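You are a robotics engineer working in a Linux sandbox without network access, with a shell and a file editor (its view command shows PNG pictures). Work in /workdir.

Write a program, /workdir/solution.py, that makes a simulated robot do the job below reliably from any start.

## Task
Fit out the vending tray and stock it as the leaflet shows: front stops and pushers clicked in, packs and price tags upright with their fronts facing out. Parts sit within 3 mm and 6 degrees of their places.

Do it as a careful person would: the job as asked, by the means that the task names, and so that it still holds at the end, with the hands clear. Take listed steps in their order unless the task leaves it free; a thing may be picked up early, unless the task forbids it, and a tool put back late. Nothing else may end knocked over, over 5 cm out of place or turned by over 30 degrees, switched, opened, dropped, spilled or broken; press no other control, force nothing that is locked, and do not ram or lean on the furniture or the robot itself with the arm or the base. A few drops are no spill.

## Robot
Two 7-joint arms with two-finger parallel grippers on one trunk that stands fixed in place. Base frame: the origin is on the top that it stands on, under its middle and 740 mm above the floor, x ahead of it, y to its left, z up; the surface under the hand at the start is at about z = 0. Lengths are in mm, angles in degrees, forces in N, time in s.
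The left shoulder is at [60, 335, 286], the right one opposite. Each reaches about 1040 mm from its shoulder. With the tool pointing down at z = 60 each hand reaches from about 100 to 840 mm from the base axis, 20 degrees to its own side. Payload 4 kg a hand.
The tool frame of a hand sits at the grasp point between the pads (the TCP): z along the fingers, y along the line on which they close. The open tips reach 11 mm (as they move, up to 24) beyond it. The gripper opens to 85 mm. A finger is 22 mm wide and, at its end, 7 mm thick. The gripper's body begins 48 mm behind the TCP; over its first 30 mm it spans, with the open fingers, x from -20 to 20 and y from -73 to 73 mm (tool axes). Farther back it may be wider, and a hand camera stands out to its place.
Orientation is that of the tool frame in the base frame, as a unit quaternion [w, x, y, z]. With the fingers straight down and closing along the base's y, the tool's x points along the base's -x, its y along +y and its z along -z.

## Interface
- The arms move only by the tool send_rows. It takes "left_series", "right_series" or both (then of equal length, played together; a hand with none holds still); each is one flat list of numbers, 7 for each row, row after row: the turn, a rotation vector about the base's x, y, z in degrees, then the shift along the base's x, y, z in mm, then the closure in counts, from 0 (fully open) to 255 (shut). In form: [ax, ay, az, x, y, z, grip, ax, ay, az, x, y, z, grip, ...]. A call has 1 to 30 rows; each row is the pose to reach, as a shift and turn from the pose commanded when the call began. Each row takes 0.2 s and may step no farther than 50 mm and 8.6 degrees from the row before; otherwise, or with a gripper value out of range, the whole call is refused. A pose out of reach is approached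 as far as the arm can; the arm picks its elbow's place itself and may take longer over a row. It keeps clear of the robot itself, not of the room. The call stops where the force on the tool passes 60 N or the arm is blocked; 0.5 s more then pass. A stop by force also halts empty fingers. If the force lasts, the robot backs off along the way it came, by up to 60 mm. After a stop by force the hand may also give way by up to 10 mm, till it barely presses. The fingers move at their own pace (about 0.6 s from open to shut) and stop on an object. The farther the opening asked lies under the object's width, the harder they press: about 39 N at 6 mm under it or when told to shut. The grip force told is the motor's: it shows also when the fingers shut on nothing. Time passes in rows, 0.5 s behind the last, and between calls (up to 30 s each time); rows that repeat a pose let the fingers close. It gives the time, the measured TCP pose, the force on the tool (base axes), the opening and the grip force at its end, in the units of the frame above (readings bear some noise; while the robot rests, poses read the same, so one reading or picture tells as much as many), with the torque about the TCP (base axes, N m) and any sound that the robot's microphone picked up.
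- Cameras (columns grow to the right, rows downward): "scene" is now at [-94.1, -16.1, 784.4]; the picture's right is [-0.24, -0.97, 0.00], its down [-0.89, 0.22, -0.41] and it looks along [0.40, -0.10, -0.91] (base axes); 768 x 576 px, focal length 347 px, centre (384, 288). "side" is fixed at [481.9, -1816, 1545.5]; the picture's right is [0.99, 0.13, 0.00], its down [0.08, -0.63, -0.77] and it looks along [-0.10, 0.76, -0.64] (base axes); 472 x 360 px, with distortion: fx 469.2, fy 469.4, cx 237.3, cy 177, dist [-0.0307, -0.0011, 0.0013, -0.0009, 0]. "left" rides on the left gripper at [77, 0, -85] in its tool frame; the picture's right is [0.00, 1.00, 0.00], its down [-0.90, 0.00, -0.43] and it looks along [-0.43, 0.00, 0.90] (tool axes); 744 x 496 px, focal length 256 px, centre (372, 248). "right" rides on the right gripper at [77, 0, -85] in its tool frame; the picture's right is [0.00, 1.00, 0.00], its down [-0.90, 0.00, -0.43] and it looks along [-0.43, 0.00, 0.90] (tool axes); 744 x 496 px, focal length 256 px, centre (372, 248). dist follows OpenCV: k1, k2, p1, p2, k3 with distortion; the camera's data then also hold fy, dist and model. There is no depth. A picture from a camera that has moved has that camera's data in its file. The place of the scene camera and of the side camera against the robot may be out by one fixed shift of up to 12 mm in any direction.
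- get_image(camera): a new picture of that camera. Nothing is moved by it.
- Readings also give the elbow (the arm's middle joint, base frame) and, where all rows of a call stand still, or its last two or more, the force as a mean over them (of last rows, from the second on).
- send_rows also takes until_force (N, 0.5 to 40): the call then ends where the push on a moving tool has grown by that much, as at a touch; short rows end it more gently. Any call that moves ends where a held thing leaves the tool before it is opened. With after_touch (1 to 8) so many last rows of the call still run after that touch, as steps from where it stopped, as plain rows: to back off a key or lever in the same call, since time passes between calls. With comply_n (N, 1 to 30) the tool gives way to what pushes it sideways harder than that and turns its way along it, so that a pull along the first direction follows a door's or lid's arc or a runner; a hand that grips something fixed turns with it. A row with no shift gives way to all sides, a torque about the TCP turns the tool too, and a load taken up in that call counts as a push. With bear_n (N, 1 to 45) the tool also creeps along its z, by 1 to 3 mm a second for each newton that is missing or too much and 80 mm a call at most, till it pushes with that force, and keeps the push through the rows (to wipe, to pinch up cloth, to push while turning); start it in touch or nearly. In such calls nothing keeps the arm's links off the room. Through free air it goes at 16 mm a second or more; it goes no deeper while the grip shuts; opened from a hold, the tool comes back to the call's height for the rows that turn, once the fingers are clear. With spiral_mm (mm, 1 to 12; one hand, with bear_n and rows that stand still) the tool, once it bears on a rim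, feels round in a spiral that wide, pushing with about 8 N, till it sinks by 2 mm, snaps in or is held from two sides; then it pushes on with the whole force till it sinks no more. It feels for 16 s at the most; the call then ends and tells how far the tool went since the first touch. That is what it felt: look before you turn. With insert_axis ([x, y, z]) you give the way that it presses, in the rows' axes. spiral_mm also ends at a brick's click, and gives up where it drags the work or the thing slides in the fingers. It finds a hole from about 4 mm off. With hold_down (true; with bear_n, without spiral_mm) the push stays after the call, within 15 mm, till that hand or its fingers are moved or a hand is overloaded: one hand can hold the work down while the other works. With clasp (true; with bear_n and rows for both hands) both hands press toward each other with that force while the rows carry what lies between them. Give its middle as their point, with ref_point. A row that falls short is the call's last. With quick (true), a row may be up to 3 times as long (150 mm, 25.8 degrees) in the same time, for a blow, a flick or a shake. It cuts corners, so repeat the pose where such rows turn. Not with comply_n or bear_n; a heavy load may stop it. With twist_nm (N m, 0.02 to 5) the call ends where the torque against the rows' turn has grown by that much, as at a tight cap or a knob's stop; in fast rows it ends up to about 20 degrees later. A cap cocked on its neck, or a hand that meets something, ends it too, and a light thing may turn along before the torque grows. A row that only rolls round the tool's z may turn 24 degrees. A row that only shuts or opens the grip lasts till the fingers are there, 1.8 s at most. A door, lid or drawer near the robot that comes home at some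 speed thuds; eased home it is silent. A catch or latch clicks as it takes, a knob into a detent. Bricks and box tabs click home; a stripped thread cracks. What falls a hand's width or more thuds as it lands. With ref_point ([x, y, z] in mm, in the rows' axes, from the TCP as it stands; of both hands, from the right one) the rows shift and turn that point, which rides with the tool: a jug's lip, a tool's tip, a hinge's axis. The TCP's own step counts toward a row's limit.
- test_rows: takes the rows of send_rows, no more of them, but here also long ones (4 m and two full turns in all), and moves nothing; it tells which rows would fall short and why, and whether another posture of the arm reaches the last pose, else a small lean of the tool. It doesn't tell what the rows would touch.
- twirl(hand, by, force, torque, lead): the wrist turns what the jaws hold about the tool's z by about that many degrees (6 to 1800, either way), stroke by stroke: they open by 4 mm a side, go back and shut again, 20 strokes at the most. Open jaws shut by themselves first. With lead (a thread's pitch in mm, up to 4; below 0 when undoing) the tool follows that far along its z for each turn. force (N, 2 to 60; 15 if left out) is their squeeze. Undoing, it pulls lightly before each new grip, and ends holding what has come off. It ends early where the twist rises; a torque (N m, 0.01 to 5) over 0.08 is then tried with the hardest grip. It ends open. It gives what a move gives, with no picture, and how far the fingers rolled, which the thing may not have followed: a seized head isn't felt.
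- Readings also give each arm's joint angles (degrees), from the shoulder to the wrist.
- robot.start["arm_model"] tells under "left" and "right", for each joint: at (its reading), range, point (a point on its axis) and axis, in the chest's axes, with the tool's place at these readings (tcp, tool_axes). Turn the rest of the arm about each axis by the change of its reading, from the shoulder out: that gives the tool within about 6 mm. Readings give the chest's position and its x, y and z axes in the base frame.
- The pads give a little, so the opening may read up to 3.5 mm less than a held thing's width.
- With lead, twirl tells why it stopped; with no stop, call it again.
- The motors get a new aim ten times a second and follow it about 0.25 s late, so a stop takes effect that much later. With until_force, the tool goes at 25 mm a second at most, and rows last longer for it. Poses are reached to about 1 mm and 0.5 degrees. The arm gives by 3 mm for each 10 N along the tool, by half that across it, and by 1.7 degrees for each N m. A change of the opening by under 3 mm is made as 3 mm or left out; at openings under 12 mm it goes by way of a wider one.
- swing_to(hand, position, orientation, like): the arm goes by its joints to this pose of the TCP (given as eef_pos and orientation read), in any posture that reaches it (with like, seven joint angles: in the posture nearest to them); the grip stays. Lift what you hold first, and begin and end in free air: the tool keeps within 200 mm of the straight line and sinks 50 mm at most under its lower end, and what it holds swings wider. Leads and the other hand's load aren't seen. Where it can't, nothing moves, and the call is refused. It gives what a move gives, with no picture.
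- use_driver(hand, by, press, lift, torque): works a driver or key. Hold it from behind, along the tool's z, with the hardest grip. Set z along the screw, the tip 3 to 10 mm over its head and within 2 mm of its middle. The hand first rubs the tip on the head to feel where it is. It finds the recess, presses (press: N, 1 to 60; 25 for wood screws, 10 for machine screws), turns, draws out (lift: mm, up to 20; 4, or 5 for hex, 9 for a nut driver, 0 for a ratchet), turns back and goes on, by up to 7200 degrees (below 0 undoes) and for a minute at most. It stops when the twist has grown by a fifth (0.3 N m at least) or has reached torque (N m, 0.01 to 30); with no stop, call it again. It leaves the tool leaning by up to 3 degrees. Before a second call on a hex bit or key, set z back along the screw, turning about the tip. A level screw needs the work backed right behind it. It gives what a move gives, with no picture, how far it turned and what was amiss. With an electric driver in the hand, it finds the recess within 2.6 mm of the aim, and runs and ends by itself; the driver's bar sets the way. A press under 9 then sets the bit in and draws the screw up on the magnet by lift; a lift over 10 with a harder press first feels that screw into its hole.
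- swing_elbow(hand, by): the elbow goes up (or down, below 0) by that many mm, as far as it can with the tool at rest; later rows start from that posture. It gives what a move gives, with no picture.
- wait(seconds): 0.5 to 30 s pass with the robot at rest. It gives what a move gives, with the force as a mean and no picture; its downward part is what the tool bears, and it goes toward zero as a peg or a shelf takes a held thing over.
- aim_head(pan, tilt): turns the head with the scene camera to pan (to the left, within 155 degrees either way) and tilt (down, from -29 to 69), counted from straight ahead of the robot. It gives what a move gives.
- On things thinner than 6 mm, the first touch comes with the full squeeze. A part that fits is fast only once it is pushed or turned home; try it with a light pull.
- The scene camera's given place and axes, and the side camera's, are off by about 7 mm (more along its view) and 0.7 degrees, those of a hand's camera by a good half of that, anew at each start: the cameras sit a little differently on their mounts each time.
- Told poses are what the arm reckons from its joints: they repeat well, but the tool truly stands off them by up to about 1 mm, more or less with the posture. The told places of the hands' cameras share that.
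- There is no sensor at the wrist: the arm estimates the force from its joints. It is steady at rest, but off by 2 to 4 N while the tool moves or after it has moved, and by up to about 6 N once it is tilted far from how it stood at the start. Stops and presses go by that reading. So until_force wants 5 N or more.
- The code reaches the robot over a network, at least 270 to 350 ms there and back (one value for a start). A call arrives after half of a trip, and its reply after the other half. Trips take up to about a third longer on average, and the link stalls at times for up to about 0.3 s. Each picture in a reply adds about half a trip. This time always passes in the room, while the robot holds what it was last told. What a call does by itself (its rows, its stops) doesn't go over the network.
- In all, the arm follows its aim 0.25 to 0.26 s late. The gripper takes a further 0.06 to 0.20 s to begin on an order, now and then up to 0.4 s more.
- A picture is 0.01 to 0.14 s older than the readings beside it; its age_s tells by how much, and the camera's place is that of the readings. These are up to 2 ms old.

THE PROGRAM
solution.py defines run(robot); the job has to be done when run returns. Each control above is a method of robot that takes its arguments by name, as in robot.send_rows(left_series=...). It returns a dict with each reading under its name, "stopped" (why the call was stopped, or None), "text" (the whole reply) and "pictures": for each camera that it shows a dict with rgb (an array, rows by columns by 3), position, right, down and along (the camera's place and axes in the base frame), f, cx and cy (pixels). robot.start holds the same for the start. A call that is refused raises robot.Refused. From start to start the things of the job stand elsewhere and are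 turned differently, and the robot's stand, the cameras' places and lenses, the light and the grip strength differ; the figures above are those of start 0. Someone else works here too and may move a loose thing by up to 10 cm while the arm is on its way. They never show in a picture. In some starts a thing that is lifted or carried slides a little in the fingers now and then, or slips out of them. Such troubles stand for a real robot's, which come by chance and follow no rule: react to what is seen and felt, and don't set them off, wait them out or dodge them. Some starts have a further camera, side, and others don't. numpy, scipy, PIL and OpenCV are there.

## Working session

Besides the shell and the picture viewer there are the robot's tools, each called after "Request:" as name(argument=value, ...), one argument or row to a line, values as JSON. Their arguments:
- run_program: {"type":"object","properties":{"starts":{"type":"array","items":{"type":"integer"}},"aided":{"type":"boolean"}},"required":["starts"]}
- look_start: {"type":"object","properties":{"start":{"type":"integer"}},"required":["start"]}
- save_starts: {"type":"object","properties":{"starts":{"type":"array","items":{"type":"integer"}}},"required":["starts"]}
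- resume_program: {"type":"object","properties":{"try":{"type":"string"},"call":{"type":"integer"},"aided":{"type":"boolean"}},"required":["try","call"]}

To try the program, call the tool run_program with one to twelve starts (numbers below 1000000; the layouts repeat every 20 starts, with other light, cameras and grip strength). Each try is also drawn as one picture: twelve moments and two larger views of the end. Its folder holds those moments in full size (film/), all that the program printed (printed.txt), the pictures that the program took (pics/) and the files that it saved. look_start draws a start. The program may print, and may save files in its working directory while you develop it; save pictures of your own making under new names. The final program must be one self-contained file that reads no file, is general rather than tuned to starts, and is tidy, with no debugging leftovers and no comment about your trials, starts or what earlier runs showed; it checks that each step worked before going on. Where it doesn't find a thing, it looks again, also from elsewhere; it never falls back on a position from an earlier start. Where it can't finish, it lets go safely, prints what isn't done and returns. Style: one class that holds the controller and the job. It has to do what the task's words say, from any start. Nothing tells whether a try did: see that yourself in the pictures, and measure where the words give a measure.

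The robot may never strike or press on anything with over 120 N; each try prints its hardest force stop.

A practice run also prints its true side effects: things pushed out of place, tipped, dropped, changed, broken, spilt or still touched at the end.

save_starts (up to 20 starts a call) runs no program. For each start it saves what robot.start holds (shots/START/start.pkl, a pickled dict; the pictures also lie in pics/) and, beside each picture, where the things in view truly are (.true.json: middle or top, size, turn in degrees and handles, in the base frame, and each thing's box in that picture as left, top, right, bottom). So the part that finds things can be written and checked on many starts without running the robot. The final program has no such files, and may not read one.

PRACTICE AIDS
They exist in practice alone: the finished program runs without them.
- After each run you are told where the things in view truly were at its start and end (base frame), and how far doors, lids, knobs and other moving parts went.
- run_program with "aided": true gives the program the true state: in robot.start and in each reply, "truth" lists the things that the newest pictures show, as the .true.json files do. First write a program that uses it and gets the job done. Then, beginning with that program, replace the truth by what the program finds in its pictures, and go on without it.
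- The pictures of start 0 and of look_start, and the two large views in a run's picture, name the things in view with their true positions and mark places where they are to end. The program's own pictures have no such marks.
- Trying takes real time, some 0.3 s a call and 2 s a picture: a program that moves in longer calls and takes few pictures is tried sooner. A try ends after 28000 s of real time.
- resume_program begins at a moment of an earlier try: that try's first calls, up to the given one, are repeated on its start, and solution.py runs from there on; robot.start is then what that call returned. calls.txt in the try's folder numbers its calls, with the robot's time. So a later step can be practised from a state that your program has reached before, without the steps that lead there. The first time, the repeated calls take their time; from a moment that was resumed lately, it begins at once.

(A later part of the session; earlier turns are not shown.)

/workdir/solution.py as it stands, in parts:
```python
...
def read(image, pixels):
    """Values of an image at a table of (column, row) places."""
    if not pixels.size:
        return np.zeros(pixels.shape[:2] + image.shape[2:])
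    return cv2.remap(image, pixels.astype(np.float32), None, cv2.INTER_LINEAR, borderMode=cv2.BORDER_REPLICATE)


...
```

```bash
cd /workdir && cat build.sh && ./build.sh && wc solution.py && diff -rq src src_ctx11; sed -n 1,420p solution.py
```

```text
#!/bin/bash
# build.sh            -> final file ; build.sh dev [ONLY-expr] [resume.pkl]
cd /workdir; cat src/[a-f]_*.py > solution.py
if [ "$1" = dev ]; then cat foot.py >> solution.py; echo "ONLY = ${2:-None}" >> solution.py
  if [ -n "$3" ]; then python3 -c "print('RESUME =',open('$3','rb').read())" >> solution.py; else echo "RESUME = None" >> solution.py; fi; fi
python3 -m py_compile solution.py
  2122  13655 110797 solution.py
"""Fits out the vending tray and stocks it as the leaflet shows.

Lengths are in mm and angles in degrees; a pose is a 4 x 4 matrix. A part's frame has its origin in
the middle of its underside, x along the lanes (its front faces -x) and z up. The tray's frame lies
on the table under the middle of the three stripes.
"""
import contextlib
import itertools
from types import SimpleNamespace as Record

import cv2
import numpy as np
from scipy.ndimage import percentile_filter
from scipy.optimize import least_squares
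from scipy.spatial import ConvexHull
from scipy.spatial.transform import Rotation

SIDE = {"left": 1, "right": -1}
OTHER = {"left": "right", "right": "left"}
X, Y, Z = np.eye(3)


# ---------------------------------------------------------------- poses

def turn(axis, degrees):
    """Pose (or stack of poses) that turns about the x, y or z axis."""
    angle = np.radians(np.asarray(degrees, float))
    i, j = {"x": (1, 2), "y": (2, 0), "z": (0, 1)}[axis]
    pose = np.tile(np.eye(4), angle.shape + (1, 1))
    pose[..., i, i] = pose[..., j, j] = np.cos(angle)
    pose[..., j, i] = np.sin(angle)
    pose[..., i, j] = -np.sin(angle)
    return pose


def shift(x=0.0, y=0.0, z=0.0):
    pose = np.eye(4)
    pose[:3, 3] = x, y, z
    return pose


def small_move(move):
    """Pose from a shift and a rotation vector."""
    pose = shift(*move[:3])
    pose[:3, :3] = cv2.Rodrigues(np.radians(np.asarray(move[3:6], float)))[0]
    return pose


def inverse(pose):
    return np.linalg.inv(pose)


def apply(pose, points):
    return np.asarray(points, float) @ pose[:3, :3].T + pose[:3, 3]


def unit(vectors):
    return vectors / (np.linalg.norm(vectors, axis=-1, keepdims=True) + 1e-12)


def wrap(degrees):
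    return (degrees + 180.0) % 360.0 - 180.0


def direction(vector):
    """Which way a vector points, seen from above."""
    return np.degrees(np.arctan2(vector[1], vector[0]))


def turn_between(a, b):
    """Rotation vector, about the base's axes, that takes pose a to pose b."""
    return Rotation.from_matrix(b[:3, :3] @ a[:3, :3].T).as_rotvec(degrees=True)


def apart(a, b):
    """Distance and angle between two poses."""
    return np.linalg.norm(a[:3, 3] - b[:3, 3]), np.linalg.norm(turn_between(a, b))


def akin(poses, pose, distance, angle):
    """Which of the poses lie within this distance, seen from above, and this angle of a pose."""
    return ((np.linalg.norm((poses - pose)[:, :2, 3], axis=1) < distance)
            & (np.sum(poses[:, :3, :3] * pose[:3, :3], (1, 2)) > 1 + 2 * np.cos(np.radians(angle))))


def between(a, b, share):
    pose = small_move(np.r_[0, 0, 0, share * turn_between(a, b)]) @ a
    pose[:3, 3] = a[:3, 3] + share * (b[:3, 3] - a[:3, 3])
    return pose


def raised(pose, height):
    return shift(z=height) @ pose


def on_the_level(pose):
    """The pose brought flat onto the table."""
    return shift(*pose[:2, 3]) @ turn("z", direction(pose[:, 0]))


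def pointing_down(x, y, z, yaw=0.0):
    """Tool pose with the fingers straight down; at yaw 0 the hand camera looks forward."""
    return shift(x, y, z) @ turn("z", yaw) @ turn("y", 180)


# ---------------------------------------------------------------- arm

UPPER_ARM, FOREARM, HAND_LENGTH, STRETCH = 421.0, 314.5, 309.5, 724.0
SWIVELS = np.array([10.0, -5.0, 25.0, -20.0, 40.0, 55.0])


def euler_zyz(pose):
    return (np.degrees(np.arctan2(pose[..., 1, 2], pose[..., 0, 2])),
            np.degrees(np.arccos(np.clip(pose[..., 2, 2], -1, 1))),
            np.degrees(np.arctan2(pose[..., 2, 1], -pose[..., 2, 0])))


def arm_postures(shoulder, side, tool, swivel):
    """Joint angles, elbow and wrist for tool poses; swivel leans the elbow outward from upright."""
    wrist = tool[..., :3, 3] - HAND_LENGTH * tool[..., :3, 2]
    line = wrist - shoulder
    span = np.linalg.norm(line, axis=-1)
    at_shoulder, at_wrist = (
        np.degrees(np.arccos(np.clip((a * a + span ** 2 - b * b) / (2 * a * span), -1, 1)))
        for a, b in ((UPPER_ARM, FOREARM), (FOREARM, UPPER_ARM)))
    plane = (turn("z", np.degrees(np.arctan2(line[..., 1], line[..., 0])))
             @ turn("y", -np.degrees(np.arcsin(line[..., 2] / span))) @ turn("x", -side * swivel))
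    upper = plane @ turn("y", 90 - at_shoulder)
    j1, j2, j3 = euler_zyz(upper)
    back = np.where(np.abs(j3) > 90, 180.0, 0.0)
    j1, j2, j3 = wrap(j1 + back), np.where(back > 0, -j2, j2), wrap(j3 + back)
    j5, j6, j7 = euler_zyz(np.swapaxes(plane @ turn("y", 90 + at_wrist), -1, -2) @ tool)
    joints = np.stack(np.broadcast_arrays(
        -side * j1, j2, side * j3, at_shoulder + at_wrist, side * j5, j6, side * wrap(j7 + 180)), -1)
    elbow = shoulder + UPPER_ARM * upper[..., :3, 2]
    return joints, elbow, np.broadcast_to(wrist, elbow.shape)


def strain(joints, swivel):
    """How awkward postures are; infinite where a joint is at or near its end."""
    room = np.stack([170 - np.abs(joints[..., 0]), 115 - np.abs(joints[..., 1]),
                     2 * (141 - joints[..., 3]), joints[..., 3] - 20, 160 - np.abs(joints[..., 4]),
                     2 * (111 - joints[..., 5]), 2 * (joints[..., 5] - 12),
                     168 - np.abs(joints[..., 6])], -1)
    cost = ((swivel - 10) / 45) ** 2 + np.sum(np.clip(1 - room / 25, 0, 1) ** 2, -1)
    return np.where(room.min(-1) > 0, cost, np.inf)


# ---------------------------------------------------------------- shapes

CORNERS = np.array(list(itertools.product((-1.0, 1.0), repeat=3)))
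CIRCLE = turn("z", np.arange(0, 360, 36))[:, :3, 0]
NO_BOXES = np.zeros((0, 4, 4))


def block(x, y, z, pose=np.eye(4)):
    """A box from three (low, high) spans, as its middle pose with the half sizes in the last row."""
    spans = np.array([x, y, z], float)
    box = pose @ shift(*spans.mean(1))
    box[3, :3] = np.abs(spans[:, 1] - spans[:, 0]) / 2
    return box


def placed(pose, boxes):
    """Boxes moved by a pose; a stack of poses gives a stack of sets."""
    pose = np.asarray(pose)[..., None, :, :]
    moved = np.broadcast_to(boxes, np.broadcast_shapes(pose.shape, boxes.shape)).copy()
    moved[..., :3, :] = pose[..., :3, :3] @ boxes[..., :3, :]
    moved[..., :3, 3] += pose[..., :3, 3]
    return moved


def grown(boxes, margin):
    boxes = boxes.copy()
    boxes[..., 3, :3] += margin
    return boxes


def corners(boxes):
    local = CORNERS * boxes[..., None, 3, :3]
    return local @ np.swapaxes(boxes[..., :3, :3], -1, -2) + boxes[..., None, :3, 3]


def box_distance(points, boxes):
    """Distance of each point to each box; negative inside."""
    local = np.einsum("...mi,mij->...mj", points[..., None, :] - boxes[:, :3, 3], boxes[:, :3, :3])
    out = np.abs(local) - boxes[:, 3, :3]
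    return np.linalg.norm(np.maximum(out, 0), axis=-1) + np.minimum(out.max(-1), 0)


def clearance(moving, fixed, enough=30.0):
    """Least gap, by separating axes, from each of a stack of box sets to a fixed set of boxes."""
    sets = moving.reshape(-1, *moving.shape[-3:])
    gaps = np.full(len(sets), enough)
    rough = box_distance(sets[..., :3, 3], fixed) - np.linalg.norm(sets[..., 3, :3], axis=-1)[..., None]
    which, i, j = np.nonzero(rough < enough)
    if len(which):
        a, b = sets[which, i], fixed[j]
        axes_a, axes_b = np.swapaxes(a[:, :3, :3], 1, 2), np.swapaxes(b[:, :3, :3], 1, 2)
        across = np.cross(axes_a[:, :, None], axes_b[:, None]).reshape(-1, 9, 3)
        axes = np.concatenate([axes_a, axes_b, unit(across)], 1)
        gap = (np.abs(axes @ (a[:, :3, 3:] - b[:, :3, 3:]))
               - np.abs(axes @ a[:, :3, :3]) @ a[:, 3, :3, None]
               - np.abs(axes @ b[:, :3, :3]) @ b[:, 3, :3, None])[..., 0]
        gap[np.linalg.norm(axes, axis=-1) < 0.5] = -np.inf
        np.minimum.at(gaps, which, gap.max(1))
    return gaps.reshape(moving.shape[:-3])


def box_hits(origin, rays, boxes):
    """Distance along each ray to the first box that it meets."""
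    middles = boxes[:, :3, 3] - origin
    miss = np.sum(middles ** 2, 1) - np.maximum(rays @ middles.T, 0) ** 2
    depth = np.full(len(rays), np.inf)
    for box in boxes[np.any(miss < np.sum(boxes[:, 3, :3] ** 2, 1), 0)]:
        start, way = (origin - box[:3, 3]) @ box[:3, :3], box[:3, :3].T @ rays.T + 1e-12
        a, b = (-box[3, :3] - start)[:, None] / way, (box[3, :3] - start)[:, None] / way
        near, far = np.minimum(a, b).max(0), np.maximum(a, b).min(0)
        depth = np.where((near < far) & (near > 0), np.minimum(near, depth), depth)
    return depth


def solid(points):
    """Convex piece: its planes, and its faces as rings of corners."""
    points = np.asarray(points, float)
    planes = np.unique(ConvexHull(points).equations.round(6) + 0.0, axis=0)
    faces = []
    for plane in planes:
        face = points[np.abs(points @ plane[:3] + plane[3]) < 1e-3]
        spokes = face - face.mean(0)
        faces.append(face[np.argsort(np.arctan2(np.cross(spokes[0], spokes) @ plane[:3],
                                                spokes @ spokes[0]))])
    return Record(points=points, planes=planes, faces=faces)


def prism(outline, half_width):
    return solid([(x, y, z) for x, z in outline for y in (-half_width, half_width)])


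def slab(x, half_width, z):
    return prism([(x[0], z[0]), (x[1], z[0]), (x[1], z[1]), (x[0], z[1])], half_width)


def inside(pieces, points):
    return np.any([np.all(points @ p.planes[:, :3].T + p.planes[:, 3] < 0, -1) for p in pieces], 0)


def piece_hits(origin, rays, pieces):
    """Distance along each ray to the first piece that it meets, and the normal of the face met."""
    depth, normal = np.full(len(rays), np.inf), np.zeros((len(rays), 3))
    for piece in pieces:
        slope = piece.planes[:, :3] @ rays.T + 1e-12
        reach = -(piece.planes[:, :3] @ origin + piece.planes[:, 3])[:, None] / slope
        entries = np.where(slope < 0, reach, -np.inf)
        near = entries.max(0)
        first = (near < np.where(slope > 0, reach, np.inf).min(0)) & (near < depth) & (near > 0)
        depth[first], normal[first] = near[first], piece.planes[entries[:, first].argmax(0), :3]
    return depth, normal


def edge_samples(pieces, spacing):
    """Points along the real edges of a union of convex pieces, with their directions."""
    found = {}
    ring = np.radians(np.arange(11.0, 360.0, 22.5))[:, None]
    for face in (face for piece in pieces for face in piece.faces):
        for a, b in zip(face, np.roll(face, 1, 0)):
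            count = max(3, int(np.linalg.norm(b - a) / spacing))
            along = unit(b - a)
            u = unit(np.cross(along, Z if abs(along[2]) < 0.9 else X))
            around = 0.2 * (np.cos(ring) * u + np.sin(ring) * np.cross(along, u))
            for point in a + (b - a) * ((np.arange(count) + 1.0) / (count + 1))[:, None]:
                if inside(pieces, point + around).sum() not in (8, 16):
                    found[tuple(point.round(1))] = np.r_[point, along]
    return np.array(list(found.values()))


def resting_poses(pieces):
    """The poses in which a shape rests on a level top, upright first."""
    points = np.vstack([piece.points for piece in pieces])
    centre = np.average([piece.points.mean(0) for piece in pieces], 0,
                        [ConvexHull(piece.points).volume for piece in pieces])
    hull, poses = solid(points[ConvexHull(points).vertices]), []
    for plane in sorted(hull.planes, key=lambda plane: plane[2]):
        height = -(centre @ plane[:3] + plane[3])
        if np.all(hull.planes[:, :3] @ (centre + height * plane[:3]) + hull.planes[:, 3] < 1e-3):
            pose = np.eye(4)
            pose[:3, :3] = Rotation.align_vectors([-Z], [plane[:3]])[0].as_matrix()
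            spread = apply(pose, points)
            low, high = spread.min(0), spread.max(0)
            poses.append(shift(*-(low + high)[:2] / 2, -low[2]) @ pose)
    return poses


def shape(name, pieces, holes=(), spacing=3.0, plate=False, rounding=0.0):
    """A kind of part. `alike` are the poses that leave its form unchanged; rounded edges show a little inside."""
    points = np.vstack([piece.points for piece in pieces])
    low, high = points.min(0), points.max(0)
    middle = (low + high) / 2
    shown = [solid(middle + (piece.points - middle) * (1 - 2 * rounding / (high - low))) for piece in pieces]
    edges = [edge_samples(shown, spacing)]
    for hole in holes:
        edges.append(np.c_[hole + 3 * CIRCLE, np.cross(Z, CIRCLE)])
    flips = [shift(*middle) @ flip @ shift(*-middle)
             for flip in (np.eye(4), turn("z", 180), turn("x", 180), turn("y", 180))]
    alike = np.array([flip for flip in flips
                      if np.linalg.norm(apply(flip, points)[:, None] - points, axis=-1).min(1).max() < 1e-3])
    rests = []
    for pose in resting_poses(pieces):
        tall = apply(pose, points)[:, 2].max()
        known = any(np.allclose((pose @ flip)[2, :3], rest[2, :3], atol=1e-3)
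                    for flip in alike for rest in rests)
        if not known and not (plate and rests and tall > 10):
            rests.append(pose)
    boxes = np.array([block(*np.c_[p.points.min(0), p.points.max(0)]) for p in pieces])
    return Record(name=name, pieces=shown, points=points, size=high - low, middle=middle,
                  edges=np.vstack(edges), holes=np.array(holes), alike=alike, rests=rests, boxes=boxes, plate=plate)


DIVIDER = shape("divider", [prism([(-81.5, 0), (81.5, 0), (81.5, 28), (69.5, 40), (-69.5, 40),
                                   (-81.5, 28)], 2)], spacing=4.0, plate=True)
STOP = shape("front stop", [slab((-7, 7), 25, (0, 6)), slab((4, 7), 25, (6, 30))],
             [(-1.5, y, z) for y in (-13, 13) for z in (0, 6)])
PUSHER = shape("pusher", [slab((-12.5, 12.5), 20, (0, 6)), slab((-12.5, -8.5), 20, (6, 50)),
                          prism([(-8.5, 6), (10.5, 6), (-8.5, 30)], 2)],
               [(4.5, y, z) for y in (-13, 13) for z in (0, 6)])
TAG = shape("price tag", [slab((-2, 2), 21, (0, 32))], plate=True)
SMALL_PACK = shape("small pack", [slab((-12.5, 12.5), 25, (0, 74))], spacing=4.0, rounding=0.45)
LARGE_PACK = shape("large pack", [slab((-25, 25), 34, (0, 105))], spacing=5.0, rounding=0.45)
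PACKS = SMALL_PACK, LARGE_PACK


def tip_reach(gap):
    """How far the finger tips reach beyond the TCP at this opening."""
    return np.interp(gap, (12, 25, 40, 50, 60, 70, 85), (24.1, 23.7, 22.6, 21.1, 19.1, 16.4, 11.0))


def limb(a, b, half):
    """Box between two points."""
    pose = shift(*a)
    pose[:3, :3] = Rotation.align_vectors([np.subtract(b, a)], [Z])[0].as_matrix()
    return block((-half, half), (-half, half), (0, np.linalg.norm(np.subtract(b, a))), pose)


def link(a, b, half_x, half_thick):
    """Box between two (y, z) points of the tool frame."""
    along = np.subtract(b, a)
    pose = shift(0, *a) @ turn("x", np.degrees(np.arctan2(along[1], along[0])))
    return block((-half_x, half_x), (-4, np.hypot(*along) + 4), (-half_thick, half_thick), pose)


def gripper_boxes(gap):
    """The hand in the tool frame: the two pads first, the camera and the wrist last."""
    y, z = gap / 2, tip_reach(gap)
    knuckle = np.interp(gap, (0, 50, 85), (56, 61, 62)), np.interp(gap, (0, 50, 85), (-64, -75, -87))
    finger = np.array([block((-11, 11), (y, y + 7), (z - 38, z)),
                       block((-8, 8), (y + 7, y + 11), (z - 38, z - 6)),
                       block((-14, 14), (y + 1, y + 17), (z - 50, z - 30)),
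                       block((-14, 14), (y + 10, y + 31), (z - 57, z - 42)),
                       link((y + 8, z - 45), (13, -77), 20, 6),
                       link((y + 26, z - 51), knuckle, 14, 6)])
    fingers = np.stack([finger, placed(turn("z", 180), finger)], 1).reshape(-1, 4, 4)
    return np.concatenate([fingers, [
        block((-20, 20), (-25, 25), (-80, -62)), block((-20, 20), (-66, 66), (-95, -72)),
        block((-38, 38), (-40, 40), (-145, -80)), block((38, 100), (-22, 22), (-125, -80)),
        block((-46, 85), (-47, 47), (-200, -142)), block((-48, 48), (-48, 48), (-360, -200))]])


# ---------------------------------------------------------------- the tray and what is fixed round it

PLATE = 12.0
LANES = {"purple": 70.0, "red": 0.0, "teal": -70.0}
TRAY_BOXES = np.array([
    block((-113, 84), (-154, 154), (0, 4)), block((-107, 79), (-138, 138), (0, PLATE)),
    block((-94, -80.3), (-138, 138), (0, 26)), block((64, 78), (-138, 138), (0, 26))]
    + [block((-105.4, -95.4), (y - 24, y + 24), (0, 26)) for y in LANES.values()]
    + [block((x - 2.5, x + 2.5), (y + side - 2.5, y + side + 2.5), (0, 20))
       for x in (-73.2, 10.2) for y in LANES.values() for side in (-13, 13)])
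RACK, HOLDER = shift(63.6, 260), shift(128.6)
WALL = block((465, 565), (-1000, 1000), (0, 1000))
BENCH_BOXES = np.array(
    [WALL, block((-58, 58), (-67, 67), (0, 4), RACK), block((-10.5, 10.5), (-114, 114), (0, 4), HOLDER)]
    + [block((x - 5, x + 5), (-67, 67), (0, 17), RACK) for x in (-53, 53)]
    + [block((-5.5, 5.5), (y - 24, y + 24), (0, 14), HOLDER) for y in (-75, 0, 75)])
LEAFLET_BOXES = np.array([block((-6, 8), (-215, 215), (0, 302), turn("y", 30)),
                          block((-8, 6), (-215, 215), (0, 302), shift(297) @ turn("y", -30))])

SHOULDERS = {hand: np.array([60.0, 335.0 * side, 286.0]) for hand, side in SIDE.items()}
TABLE = block((-400, 900), (-900, 900), (-200, 0))
BODY_BOXES = np.array(
    [block((-48, 48), (-48, 48), (0, 90)), block((-50, 72), (-28, 28), (70, 170)),
     limb((0, 0, 150), (-140, 0, 800), 25)]
    + [block((-46, 46), (-46, 46), (0, 330), shift(*shoulder[:2])) for shoulder in SHOULDERS.values()])

# What is printed on fronts, backs and sides: kind, middle from the top, half width and half height.
PACK_FRONTS = {
    "purple": [("text", 0.87, 0.9, 0.08), ("oval", 0.38, 0.6, 0.2), ("oval", 0.70, 0.93, 0.125)],
    "teal": [("text", 0.32, 0.7, 0.04), ("text", 0.88, 0.9, 0.05), ("panel", 0.145, 0.9, 0.115),
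             ("oval", 0.585, 0.62, 0.21)],
    "red": [("text", 0.89, 0.9, 0.06), ("oval", 0.39, 0.61, 0.2), ("panel", 0.705, 0.92, 0.105)]}
PACK_BACK = [("text", 0.13, 0.6, 0.05), ("text", 0.59, 0.7, 0.04), ("panel", 0.37, 0.8, 0.16),
             ("panel", 0.78, 0.6, 0.12)]
PACK_SIDES = [("panel", 0.375, 2, 0.125)]
TAG_FRONT = [("text", 0.12, 0.9, 0.12), ("panel", 0.42, 0.88, 0.2)]


# ---------------------------------------------------------------- pictures

HUES = {"orange": (19, 8, 0.40, 2), "red": (358, 9, 0.36, 2), "purple": (267, 20, 0.28, 2),
        "teal": (187, 11, 0.38, 2), "blue": (200, 25, 0.10, 0.47)}  # hue, width, saturation span


def ramp(value, low, high):
    return np.clip((value - low) / (high - low), 0, 1)


def camera_pose(picture):
    pose = shift(*picture["position"])
    axes = np.array([picture["right"], picture["down"], picture["along"]], float).T
    pose[:3, :3] = Rotation.from_matrix(axes).as_matrix()
    return pose
```

```bash
cd /workdir && cat > unused.py <<'E'
import ast,re,collections
s=open('solution.py').read()
t=ast.parse(s)
names=collections.Counter(re.findall(r'[A-Za-z_]\w*',s))
for n in ast.walk(t):
    if isinstance(n,(ast.FunctionDef,ast.ClassDef)) and not n.name.startswith('__'):
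        uses=sum(1 for m in ast.walk(t) if (isinstance(m,ast.Name) and m.id==n.name) or (isinstance(m,ast.Attribute) and m.attr==n.name))
        if uses==0: print('unused def',n.name,n.lineno)
    if isinstance(n,ast.ClassDef): print('class',n.name,n.lineno)
for n in t.body:
    if isinstance(n,ast.Assign):
        for tg in n.targets:
            for m in ast.walk(tg):
                if isinstance(m,ast.Name) and names[m.id]<2: print('unused const',m.id)
    if isinstance(n,(ast.Import,ast.ImportFrom)):
        for a in n.names:
            nm=a.asname or a.name
            if names[nm]<2: print('unused import',nm)
for f in ast.walk(t):
    if isinstance(f,ast.FunctionDef):
        st=set();ld=set()
        for m in ast.walk(f):
            if isinstance(m,ast.Name):
                (st if isinstance(m.ctx,ast.Store) else ld).add(m.id)
        for a in f.args.args: st.add(a.arg)
        u=[x for x in st-ld if x not in('_','self')]
        if u: print('unused local',f.name,f.lineno,u)
st=set();ld=set()
for m in ast.walk(t):
    if isinstance(m,ast.Attribute): (st if isinstance(m.ctx,ast.Store) else ld).add(m.attr)
print('attrs stored never read',st-ld)
E
python3 unused.py; grep -n -i "start [0-9]\|trial\|earlier run\|debug\|open(\|pickle\|truth" solution.py
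```

```text
unused def part_mask 661
class Stocker 1362
unused def run 2121
attrs stored never read set()
927:    trials = [level(pose) for pose in poses]
928:    first, best = trials[0], max(trials, key=lambda trial: trial.merit + 0.03 * (trial is trials[0]))
933:        best = max([best] + [level(best.pose @ shift(x)) for x in slides], key=lambda trial: trial.merit)
941:        fits = fit_propped(views, part, fits + [trial for trial in trials if trial is not best], others, boxes)
964:        trials = shift(*eye[:2] + (seed - eye[:2]) * scale) @ turn("z", turns) @ rest
966:                     for p in sets] for sets in outlines(part, pose)] for pose in trials]
970:        for pose, sets in zip(trials, shadows):
1175:        trial = base + 0.4 * k + tightness(np.minimum(shut, room(gaps)), 0.8, 6)
1176:        trial += tightness(hand_clearance(tools[which], gaps, ledges), 0.1, 3)
1177:        trial[hand_clearance(tools[which], gaps, own) < 1] = np.inf
1178:        better = trial < cost[which]
1179:        cost[which[better]], opening[which[better]] = trial[better], gaps[better]
```

```bash
cd /workdir && grep -n "part_mask" -r src foot.py; sed -n 645,685p solution.py; cat ed.py; sed -n 1362,1720p solution.py
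```

```text
src/d_parts.py:53:def part_mask(view, part):
def outlines(part, pose):
    """Convex corner sets that cover the part, and those that show its colour."""
    whole = [apply(pose, piece.points) for piece in part.shape.pieces]
    if part.colour != "white":
        return whole, whole
    return whole, [apply(pose, face) for piece in part.shape.pieces
                   for face, plane in zip(piece.faces, piece.planes) if plane[:3] @ pose[2, :3] > 0.8]


def painted(size, outlines_2d):
    image = np.zeros(size, np.uint8)
    for outline in outlines_2d:
        fill(image, outline)
    return image


def part_mask(view, part):
    return painted(view.light.shape, [project(view, p) for p in outlines(part, part.pose)[0]])


def part_boxes(parts):
    return np.concatenate([NO_BOXES] + [placed(part.pose, part.shape.boxes) for part in parts])


def part_edges(view, part, pose, reach, boxes):
    """The part's edges that this view should show: points, pixels found, normals, and how clear."""
    local, pieces = part.shape.edges[:, :3], part.shape.pieces
    origin = apply(inverse(pose), view.camera[:3, 3])
    depth = np.linalg.norm(local - origin, axis=1)
    points, tangents = apply(pose, local), part.shape.edges[:, 3:] @ pose[:3, :3].T
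    pixels, normals, along = image_normals(view, points, tangents)
    beside = normals @ view.camera[:3, :2].T @ pose[:3, :3] * (0.7 * depth / view.focal)[:, None]
    rays = unit(np.concatenate([local - beside, local + beside, local]) - origin)
    far, faces = (np.array(np.split(values, 3)) for values in piece_hits(origin, rays, pieces))
    ups = np.where(np.isfinite(far[:2]), faces[:2] @ pose[2, :3], -2.0)
    keep = far[2] > depth - 0.7
    if part.colour == "white":
        keep &= ups.max(0) > 0.6
    keep[keep] = ~unseen(view, points[keep], pixels[keep], normals[keep], np.concatenate([view.screens, boxes]))
    normals = normals * np.where(ups[0] < ups[1], -1, 1)[:, None]
    broadside = np.linalg.norm(np.cross(tangents, unit(points - view.camera[:3, 3])), axis=1)[keep]
def sub(f,a,b,n=1):
    f=f if '.' in f else __import__('glob').glob('/workdir/src/'+f+'_*.py')[0]
    s=open(f).read(); assert s.count(a)>=1,(f,a); assert n==0 or s.count(a)==1,('many',a); open(f,'w').write(s.replace(a,b))
def fn(f,name,new):
    """replace a function or method by name"""
    import re
    f=__import__('glob').glob('/workdir/src/'+f+'_*.py')[0]; s=open(f).read()
    m=re.search(r'^( *)def '+name+r'\(.*?(?=\n+^\1\S|\n+^\S|\n*\Z)',s,re.S|re.M); assert m,name
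    new=new.strip('\n')
    if new: s=s[:m.start()]+new+s[m.end():]
    else: s=s[:m.start()]+s[m.end():].lstrip('\n')
    open(f,'w').write(s)
class Stocker:
    """Controls the two arms and works through the leaflet. A step that goes wrong raises RuntimeError."""

    def __init__(self, robot):
        self.robot, self.state = robot, robot.start
        self.aims = {hand: self.tool(hand) for hand in SIDE}
        self.gaps = {hand: 85.0 for hand in SIDE}
        self.mounts, self.shunned, self.wound = {}, [], set()
        self.snapped = self.upset = False
        self.tray = self.bench = self.leaflet = None
        self.places = leaflet_steps()
        self.parts = sorted((new_part(place.shape, place.colour) for place in self.places),
                            key=lambda part: (not part.prints, -part.shape.size.prod()))

    # ------------------------------------------------------------ what is where

    def tool(self, hand):
        pose = shift(*self.state[hand + "_eef_pos"])
        pose[:3, :3] = Rotation.from_quat(np.roll(self.state[hand + "_orientation"], -1)).as_matrix()
        return pose

    def held(self, hand):
        return next((part for part in self.parts if part.hand == hand), None)

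    def standing(self, *but):
        """The parts that are known to be somewhere out of the hands."""
        return [part for part in self.parts
                if part.pose is not None and not part.hand and all(part is not other for other in but)]

    def missing(self):
        return [part for part in self.parts if part.pose is None and not part.hand]

    def fixtures(self):
        known = [(self.tray, TRAY_BOXES), (self.bench, BENCH_BOXES), (self.leaflet, LEAFLET_BOXES)]
        return np.concatenate([NO_BOXES] + [placed(pose, boxes) for pose, boxes in known if pose is not None])

    def load(self, hand):
        """The hand and what it holds, in the tool frame."""
        part = self.held(hand)
        return np.concatenate([gripper_boxes(self.state[hand + "_finger_gap"]),
                               placed(part.grip, part.shape.boxes) if part else NO_BOXES])

    def arm(self, hand):
        return arm_boxes(hand, self.state[hand + "_elbow"], apply(self.tool(hand), -HAND_LENGTH * Z))

    def obstacles(self, *but, hand=None):
        """Everything that a hand must keep off: given the hand, the other arm too."""
        boxes = [[TABLE], BODY_BOXES, self.fixtures(), part_boxes(self.standing(*but))]
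        if hand:
            boxes += [self.arm(OTHER[hand]), placed(self.tool(OTHER[hand]), self.load(OTHER[hand]))]
        return np.concatenate(boxes)

    # ------------------------------------------------------------ moving

    def series(self, hand, poses):
        """Tool poses as rows from the pose last commanded; their turns run on past half a circle."""
        aim, rows, turned = self.aims[hand], [], np.zeros(3)
        grip = np.clip(round(255 * (1 - self.gaps[hand] / 85.3)), 0, 255)
        for pose in poses:
            ways = turn_between(aim, pose) + np.outer((0, -360, 360), unit(turn_between(aim, pose)))
            turned = ways[np.argmin(np.linalg.norm(ways - turned, axis=1))]
            rows += map(float, (*turned, *(pose - aim)[:3, 3], grip))
        return {hand + "_series": rows}

    def reaches(self, hand, poses):
        """Asks the robot whether the arm can follow these poses."""
        some = poses[::-1][::1 + (len(poses) - 1) // 30][::-1]
        return f"{hand} hand would fall short" not in self.robot.test_rows(**self.series(hand, some))["text"]

    def send(self, hand, poses, **options):
        """Plays tool poses; tells whether the call was stopped."""
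        self.state = self.robot.send_rows(**self.series(hand, poses), **options)
        self.aims[hand] = self.tool(hand) if self.state["stopped"] else poses[-1]
        self.snapped |= "snap" in self.state["text"]
        for holder, part in zip(SIDE, map(self.held, SIDE)):
            if part and (self.state[holder + "_finger_gap"] < max(part.width - 6, 0.8)
                         or self.state[holder + "_finger_force"] < 3):
                part.hand, part.pose, part.last = None, None, self.tool(holder)[:3, 3]
                raise RuntimeError(f"the {part.shape.name} left the hand")
        return bool(self.state["stopped"])

    def follow(self, hand, rows):
        """Moves through free air and checks that the hand arrives; if not, it backs off the way it came."""
        start = self.tool(hand)
        for first in range(0, len(rows), 30):
            if self.send(hand, rows[first:first + 30]):
                raise RuntimeError(f"the {hand} hand was stopped: {self.state['stopped']}")
            here = self.tool(hand)
            gap, angle = apart(here, self.aims[hand])
            self.aims[hand] = between(self.aims[hand], here, 1.0 if gap > 2 or angle > 1.5 else 0.25)
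            if gap > 8 or angle > 4:
                reached = np.argmin([np.dot(apart(here, row), (1, 5)) for row in rows[:first + 30]])
                self.send(hand, in_steps([here, *[start, *rows[:reached]][:-4:-1]], 42.0, 8.0))
                self.shunned.append((hand, rows[-1]))
                self.wound.add(hand)
                raise RuntimeError(f"the {hand} hand fell short of its pose")

    def glide(self, hand, goal):
        self.follow(hand, in_steps([self.aims[hand], goal], 15.0, 8.0))

    def travel(self, hand, goal, gap=None, low=False):
        """Takes the hand to a pose by a clear route: above all the parts, or low among the known ones."""
        near, joints = max(apart(self.tool(hand), goal)) < 10, self.state[hand + "_joint angles"]
        if hand in self.wound or not near and min(joints[1], joints[5]) < 0:
            self.unwind(hand)
            near = max(apart(self.tool(hand), goal)) < 10
        load, boxes = self.load(hand), self.obstacles(hand=hand)
        if gap is not None and gap != self.gaps[hand]:
            load = np.concatenate([load, gripper_boxes(gap)])
            if not near and clearance(placed(self.tool(hand), load), boxes) < 6:
                self.glide(hand, raised(self.tool(hand), 60))
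            self.gaps[hand] = gap
        if near:
            return self.glide(hand, goal)
        for rows in routes(hand, self.aims[hand], goal, self.state[hand + "_joint angles"][6], load, boxes,
                           0 if low and not self.missing() else CRUISE):
            if self.reaches(hand, rows):
                return self.follow(hand, rows)
        self.shunned.append((hand, goal))
        self.wound.add(hand)
        raise RuntimeError(f"no clear way for the {hand} hand")

    def feel(self, hand, goal, force, length=3.0):
        """Moves straight toward a pose until the hand meets something; tells whether it did."""
        steps = in_steps([self.aims[hand], goal], length, 3.0)
        return any(self.send(hand, steps[first:first + 30], until_force=force)
                   for first in range(0, len(steps), 30))

    def set_gap(self, hand, gap):
        self.gaps[hand] = gap
        self.send(hand, [self.aims[hand]] * 2)
        return self.state[hand + "_finger_gap"]

    def park(self, hand):
        """Takes a hand out of the other's way."""
        if apart(self.tool(hand), HAVENS[hand][0])[0] > 20:
            self.travel(hand, HAVENS[hand][0])

    def unwind(self, hand):
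        """Swings an arm that has turned over, or met a joint's end, back into its usual posture."""
        self.wound.discard(hand)
        here = self.tool(hand)
        self.feel(hand, raised(here, max(280 - here[2, 3], 0)), 15, 6.0)
        for goal in HAVENS[hand] if self.tool(hand)[2, 3] > 200 else ():
            with contextlib.suppress(self.robot.Refused):
                self.state = self.robot.swing_to(
                    hand=hand, position=goal[:3, 3].tolist(),
                    orientation=np.roll(Rotation.from_matrix(goal[:3, :3]).as_quat(), 1).tolist(),
                    like=arm_postures(SHOULDERS[hand], SIDE[hand], goal, SWIVELS[0])[0].tolist())
                break
        self.aims[hand] = self.tool(hand)

    # ------------------------------------------------------------ looking

    def look(self, camera):
        view = make_view(self.robot.get_image(camera=camera)["pictures"][camera])
        view.hand, view.camera, view.bench = camera, view.told @ self.mounts.get(camera, np.eye(4)), self.bench
        hands = {hand: placed(self.tool(hand), gripper_boxes(self.state[hand + "_finger_gap"])) for hand in SIDE}
        own = hands.pop(camera, NO_BOXES)[:-3]
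        view.screens = np.concatenate([own, *hands.values(), BODY_BOXES, *map(self.arm, SIDE)])
        view.blind = box_mask(view, grown(own, 3))
        return view

    def find_tray(self):
        """The tray's rough pose, from the head."""
        for pan, tilt in ((0, 62), (-25, 55), (25, 55), (0, 45)):
            self.state = self.robot.aim_head(pan=pan, tilt=tilt)
            view = self.look("scene")
            score, pose = match_tray(view, (350, 0), 300, range(-30, 31, 3), 3.0)
            if score > 0.4:
                return view, fit_lines(view, STRIPES, pose, np.array([5, 5, 0.1, 0.1, 0.1, 2]), reaches=(3, 2))[0]
        raise RuntimeError("the tray is not to be seen")

    def survey(self):
        """Finds the tray, sets the cameras right by it, and finds the leaflet and all the parts."""
        for hand in SIDE:
            self.park(hand)
        scene, self.tray = self.find_tray()
        self.leaflet = find_leaflet(scene, self.tray)[1]
        x, y = self.tray[:2, 3]
        over_tray, beside = [scene], []
        for hand, side in SIDE.items():
            used = []
            for height, slant in ((380, 0.1), (230, 0.15), (155, 0.3), (230, 0.25)):
                over_tray += self.view_of((x, y), height, used, slant, [hand])
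            for there in (x + 100, x - 100):
                beside += self.view_of((there, y + side * 280), 360, [])
        sightings, yaw = [], direction(self.tray[:, 0])
        for view in over_tray:
            pose = match_tray(view, (x, y), 30, [yaw], 1.5)[1]
            _, edges, count = fit_lines(view, STRIPES, pose, np.array([5, 5, 8, 1, 1, 2]), reaches=(6, 4, 2))
            sightings += [(view, edges)] * (count > 40)
        if any(sum(view.hand == hand for view, _ in sightings) < 2 for hand in SIDE):
            raise RuntimeError("the hand cameras do not show the tray")
        self.tray, self.mounts = calibrate(sightings, self.tray)
        for view in over_tray + beside:
            view.camera, view.bench = view.told @ self.mounts.get(view.hand, np.eye(4)), self.tray
        self.bench = on_the_level(fit_lines(over_tray[1], FRAME, self.tray, np.array([2, 2, 0.1, 0.1, 0.1, 2]))[0])
        self.leaflet = find_leaflet(scene, self.bench)[1]
        self.account(over_tray + beside)

    def note(self, part, found):
        """Takes over a fit. The votes on which way round a print is add up for as long as the part stays put."""
        ways = found.pose @ part.shape.alike
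        if part.pose is not None and max(difference(part.shape, found.pose, part.pose)) < 25:
            pose = min(ways, key=lambda way: apart(way, part.pose)[1])
        else:
            pose, part.votes = found.pose, ways[:, 2, 2]
        votes = part.votes + print_votes(part, pose, found)
        best = np.argmax(votes)
        order = np.arange(len(votes)) ^ best  # two different half turns make the third
        part.pose, part.votes = pose @ part.shape.alike[best], np.maximum(votes[order] - votes[best], -20)
        part.last = part.pose[:3, 3]

    def seek(self, views, part, hints):
        """Finds a part in these views, or marks it as missing.

        A fallen part may lie anyhow, so its earlier views from other sides count too, as long as they agree."""
        scene = self.standing(part), self.fixtures()
        found = sought(views, part, *scene, hints)
        if found.merit <= LIKELY:
            part.pose = None
            return
        if part.fallen:
            view, middle = (best_views(views, part, found.pose) or views)[0], apply(found.pose, part.shape.middle)
            ray, same_side = unit(view.camera[:3, 3] - middle), np.cos(np.radians(15))
            earlier = [other for other in part.views if unit(other.camera[:3, 3] - middle) @ ray < same_side]
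            part.views = [view]
            if earlier and part.pose is not None:
                joint = fit_crossed([view] + earlier[-4:], part, found.pose, *scene)
                if joint.merit > max(LIKELY, found.merit - 0.25):
                    found, part.views = joint, [view] + earlier[-4:]
        self.note(part, found)

    def account(self, views):
        for part in self.missing():
            self.seek(views, part, [self.bench @ slot for slot in HOLDER_SLOTS] if part.shape is TAG else [])

    def refresh(self, view, focus=None):
        """Checks the loose parts in view against the picture; those near the focus are measured anew."""
        for part in sorted(self.standing(), key=lambda part: part is not focus):
            if part is focus:
                middle = shift(*apply(part.pose, part.shape.middle))
                self.seek([view], part, [part.pose, middle @ turn("z", 180) @ inverse(middle) @ part.pose])
            elif not part.place and best_views([view], part, part.pose):
                away = np.linalg.norm(part.pose[:2, 3] - view.camera[:2, 3])
                if away < 0.9 * view.camera[2, 3] + 40:
                    found = judge([view], part, [part.pose], self.standing(part), self.fixtures())
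                    if found.share > 0.6 and found.merit < 0.3:
                        part.pose = None
                    elif found.share > 0.8 and found.merit > SURE and view.camera[2, 3] < 260:
                        self.note(part, found)
        self.account([view])

    def view_of(self, spot, height, used, slant=0.15, hands=tuple(SIDE)):
        """Looks down on a spot from a side that is not among the directions used before."""
        options = np.array(list(itertools.product(np.arange(-150.0, 181.0, 30.0), {height, min(height, 290)},
                                                  {slant, max(slant, 0.3), 0.5})))
        tools = np.array([pointing_down(*spot[:2], z, yaw) @ shift(back * z - 77, 0, 85) for yaw, z, back in options])
        yaws = options[:, 0]
        boxes = np.concatenate([self.obstacles(), *PARKED_ARMS.values()])
        cost = tightness(hand_clearance(tools, np.full(len(yaws), 85.0), boxes, 30.0), 10, 30)
        cost += (options - (0, height, slant)) @ (0, -0.015, 2)
        cost += sum(2.0 * (np.abs(wrap(yaws - yaw)) < 70) for yaw in used)
        costs = {hand: cost + reach_cost(hand, tools) + self.shunning(hand, tools)
                 + np.linalg.norm(self.tool(hand)[:2, 3] - spot[:2]) / 400
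                 - 0.1 * tools[:, :3, 0] @ self.tool(hand)[:3, 0] for hand in hands}
        hand = min(costs, key=lambda hand: costs[hand].min())
        if np.isinf(costs[hand].min()):
            return []
        used.append(yaws[costs[hand].argmin()])
        self.park(OTHER[hand])
        self.travel(hand, tools[costs[hand].argmin()], 85.0)
        return [self.look(hand)]

    def search(self):
        """Looks for the missing parts: where they were last, then from the head, then all over the table."""
        x, y = self.tray[:2, 3]
        spots = [(part.last, height) for height in (300, 330) for part in self.missing() if part.last is not None]
        spots += [None] + [(np.array([there, y + dy]), 400) for dy in (0, 260, -260, 480, -480)
                           for there in (170, x + 130)]
        views, used = [], []
        for part in self.missing():
            unsettle(part)
        for spot in spots:
            if not self.missing():
                return
            if spot is None:
                for hand in SIDE:
                    self.park(hand)
            seen = self.view_of(*spot, used) if spot else [self.look("scene")]
            for view in seen:
                self.refresh(view)
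            views += seen
            used = used[-1:]
            self.account(views)

    def study(self, part, unsure, used):
        """Looks at a part from sides other than the used ones for as long as it is unsure."""
        for height in (220, 220, 260):
            for view in self.view_of(part.last, height, used, 0.55) if unsure(part) else ():
                known = part.pose
                self.refresh(view, part)
                part.pose = known if part.pose is None else part.pose

    def track_tray(self, view):
        """Measures the tray anew in a close view, as it has some play in its frame: by its stripes and,
        where their ends are hidden, lengthwise by the parts that are clicked in."""
        def screens(*but):
            held = [placed(self.tool(hand), self.load(hand)[len(gripper_boxes(0)):]) for hand in SIDE]
            return np.concatenate([part_boxes(self.standing(*but)), self.fixtures(), *held])

        pose, edges, count = fit_lines(view, STRIPES, self.tray, IN_FRAME, screens(), (5, 3, 2))
        pose = on_the_level(pose) if count >= 12 else self.tray
        if count < 12 or np.sum(np.abs(edges[0][:, 0]) == STRIPES[:, 0].max()) < 6:
            seats = [(place.part, pose @ place.pose) for place in self.places if place.part and place.clicks]
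            fits = [(seat, *fit_part([view], part, seat, IN_SLOT, seat, screens(part), (4, 2.5, 1.5)))
                    for part, seat in seats]
            pose = pose @ shift(np.median([0.0] + [(inverse(seat) @ fit)[0, 3]
                                                   for seat, fit, _, met in fits if met > 0.45]))
        self.tray = pose
        for place in self.places:
            if place.part:
                place.part.pose = self.tray @ place.pose

    def fault(self, views, part, place):
        """What these views show to be wrong with a part in its place, if anything."""
        seat = self.tray @ place.pose
        found = seat_fit(views, part, seat, self.standing(part), self.fixtures())
        gap, angle = difference(part.shape, found.pose, seat)
        if found.share < 0.3:
            return None
        if found.merit < 0.45:
            return "is not in its place"
        if gap > place.leeway or angle > (1.3 if part.shape.plate else 4.5):
            place.leeway = min(place.leeway + 0.15, 2.7)
            return f"is off by {gap:.1f} mm and {angle:.1f} degrees"
        if np.argmax(part.votes + print_votes(part, found.pose, found)) > 0:
            return "faces the wrong way"
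        return None

    # ------------------------------------------------------------ planning

    def shunning(self, hand, tools):
        """Extra cost for tool poses like those that have gone wrong."""
        return sum(3.0 * akin(tools, pose, 30, 16) for who, pose in self.shunned if who == hand)

    def costs_at(self, hand, part, pose, rise, extras, gone=()):
        boxes = np.concatenate([self.obstacles(part, *gone), PARKED_ARMS[OTHER[hand]]])
        cost, opening = grasp_costs(hand, part, pose, boxes, rise, extras)
        return cost + self.shunning(hand, pose @ part.shape.grasps.pose), opening

    def blockers(self, part, pose):
        """The fewest movable parts that have to go before a hand can hold this part at this pose, tallest first."""
        def possible(gone):
            return any(np.isfinite(self.costs_at(hand, part, pose, HOVER, (8,), gone)[0]).any() for hand in SIDE)

        near = [other for other in by_distance(self.standing(part), pose)
                if apart(other.pose, pose)[0] < 220 and not (other.place and other.place.clicks)]
```

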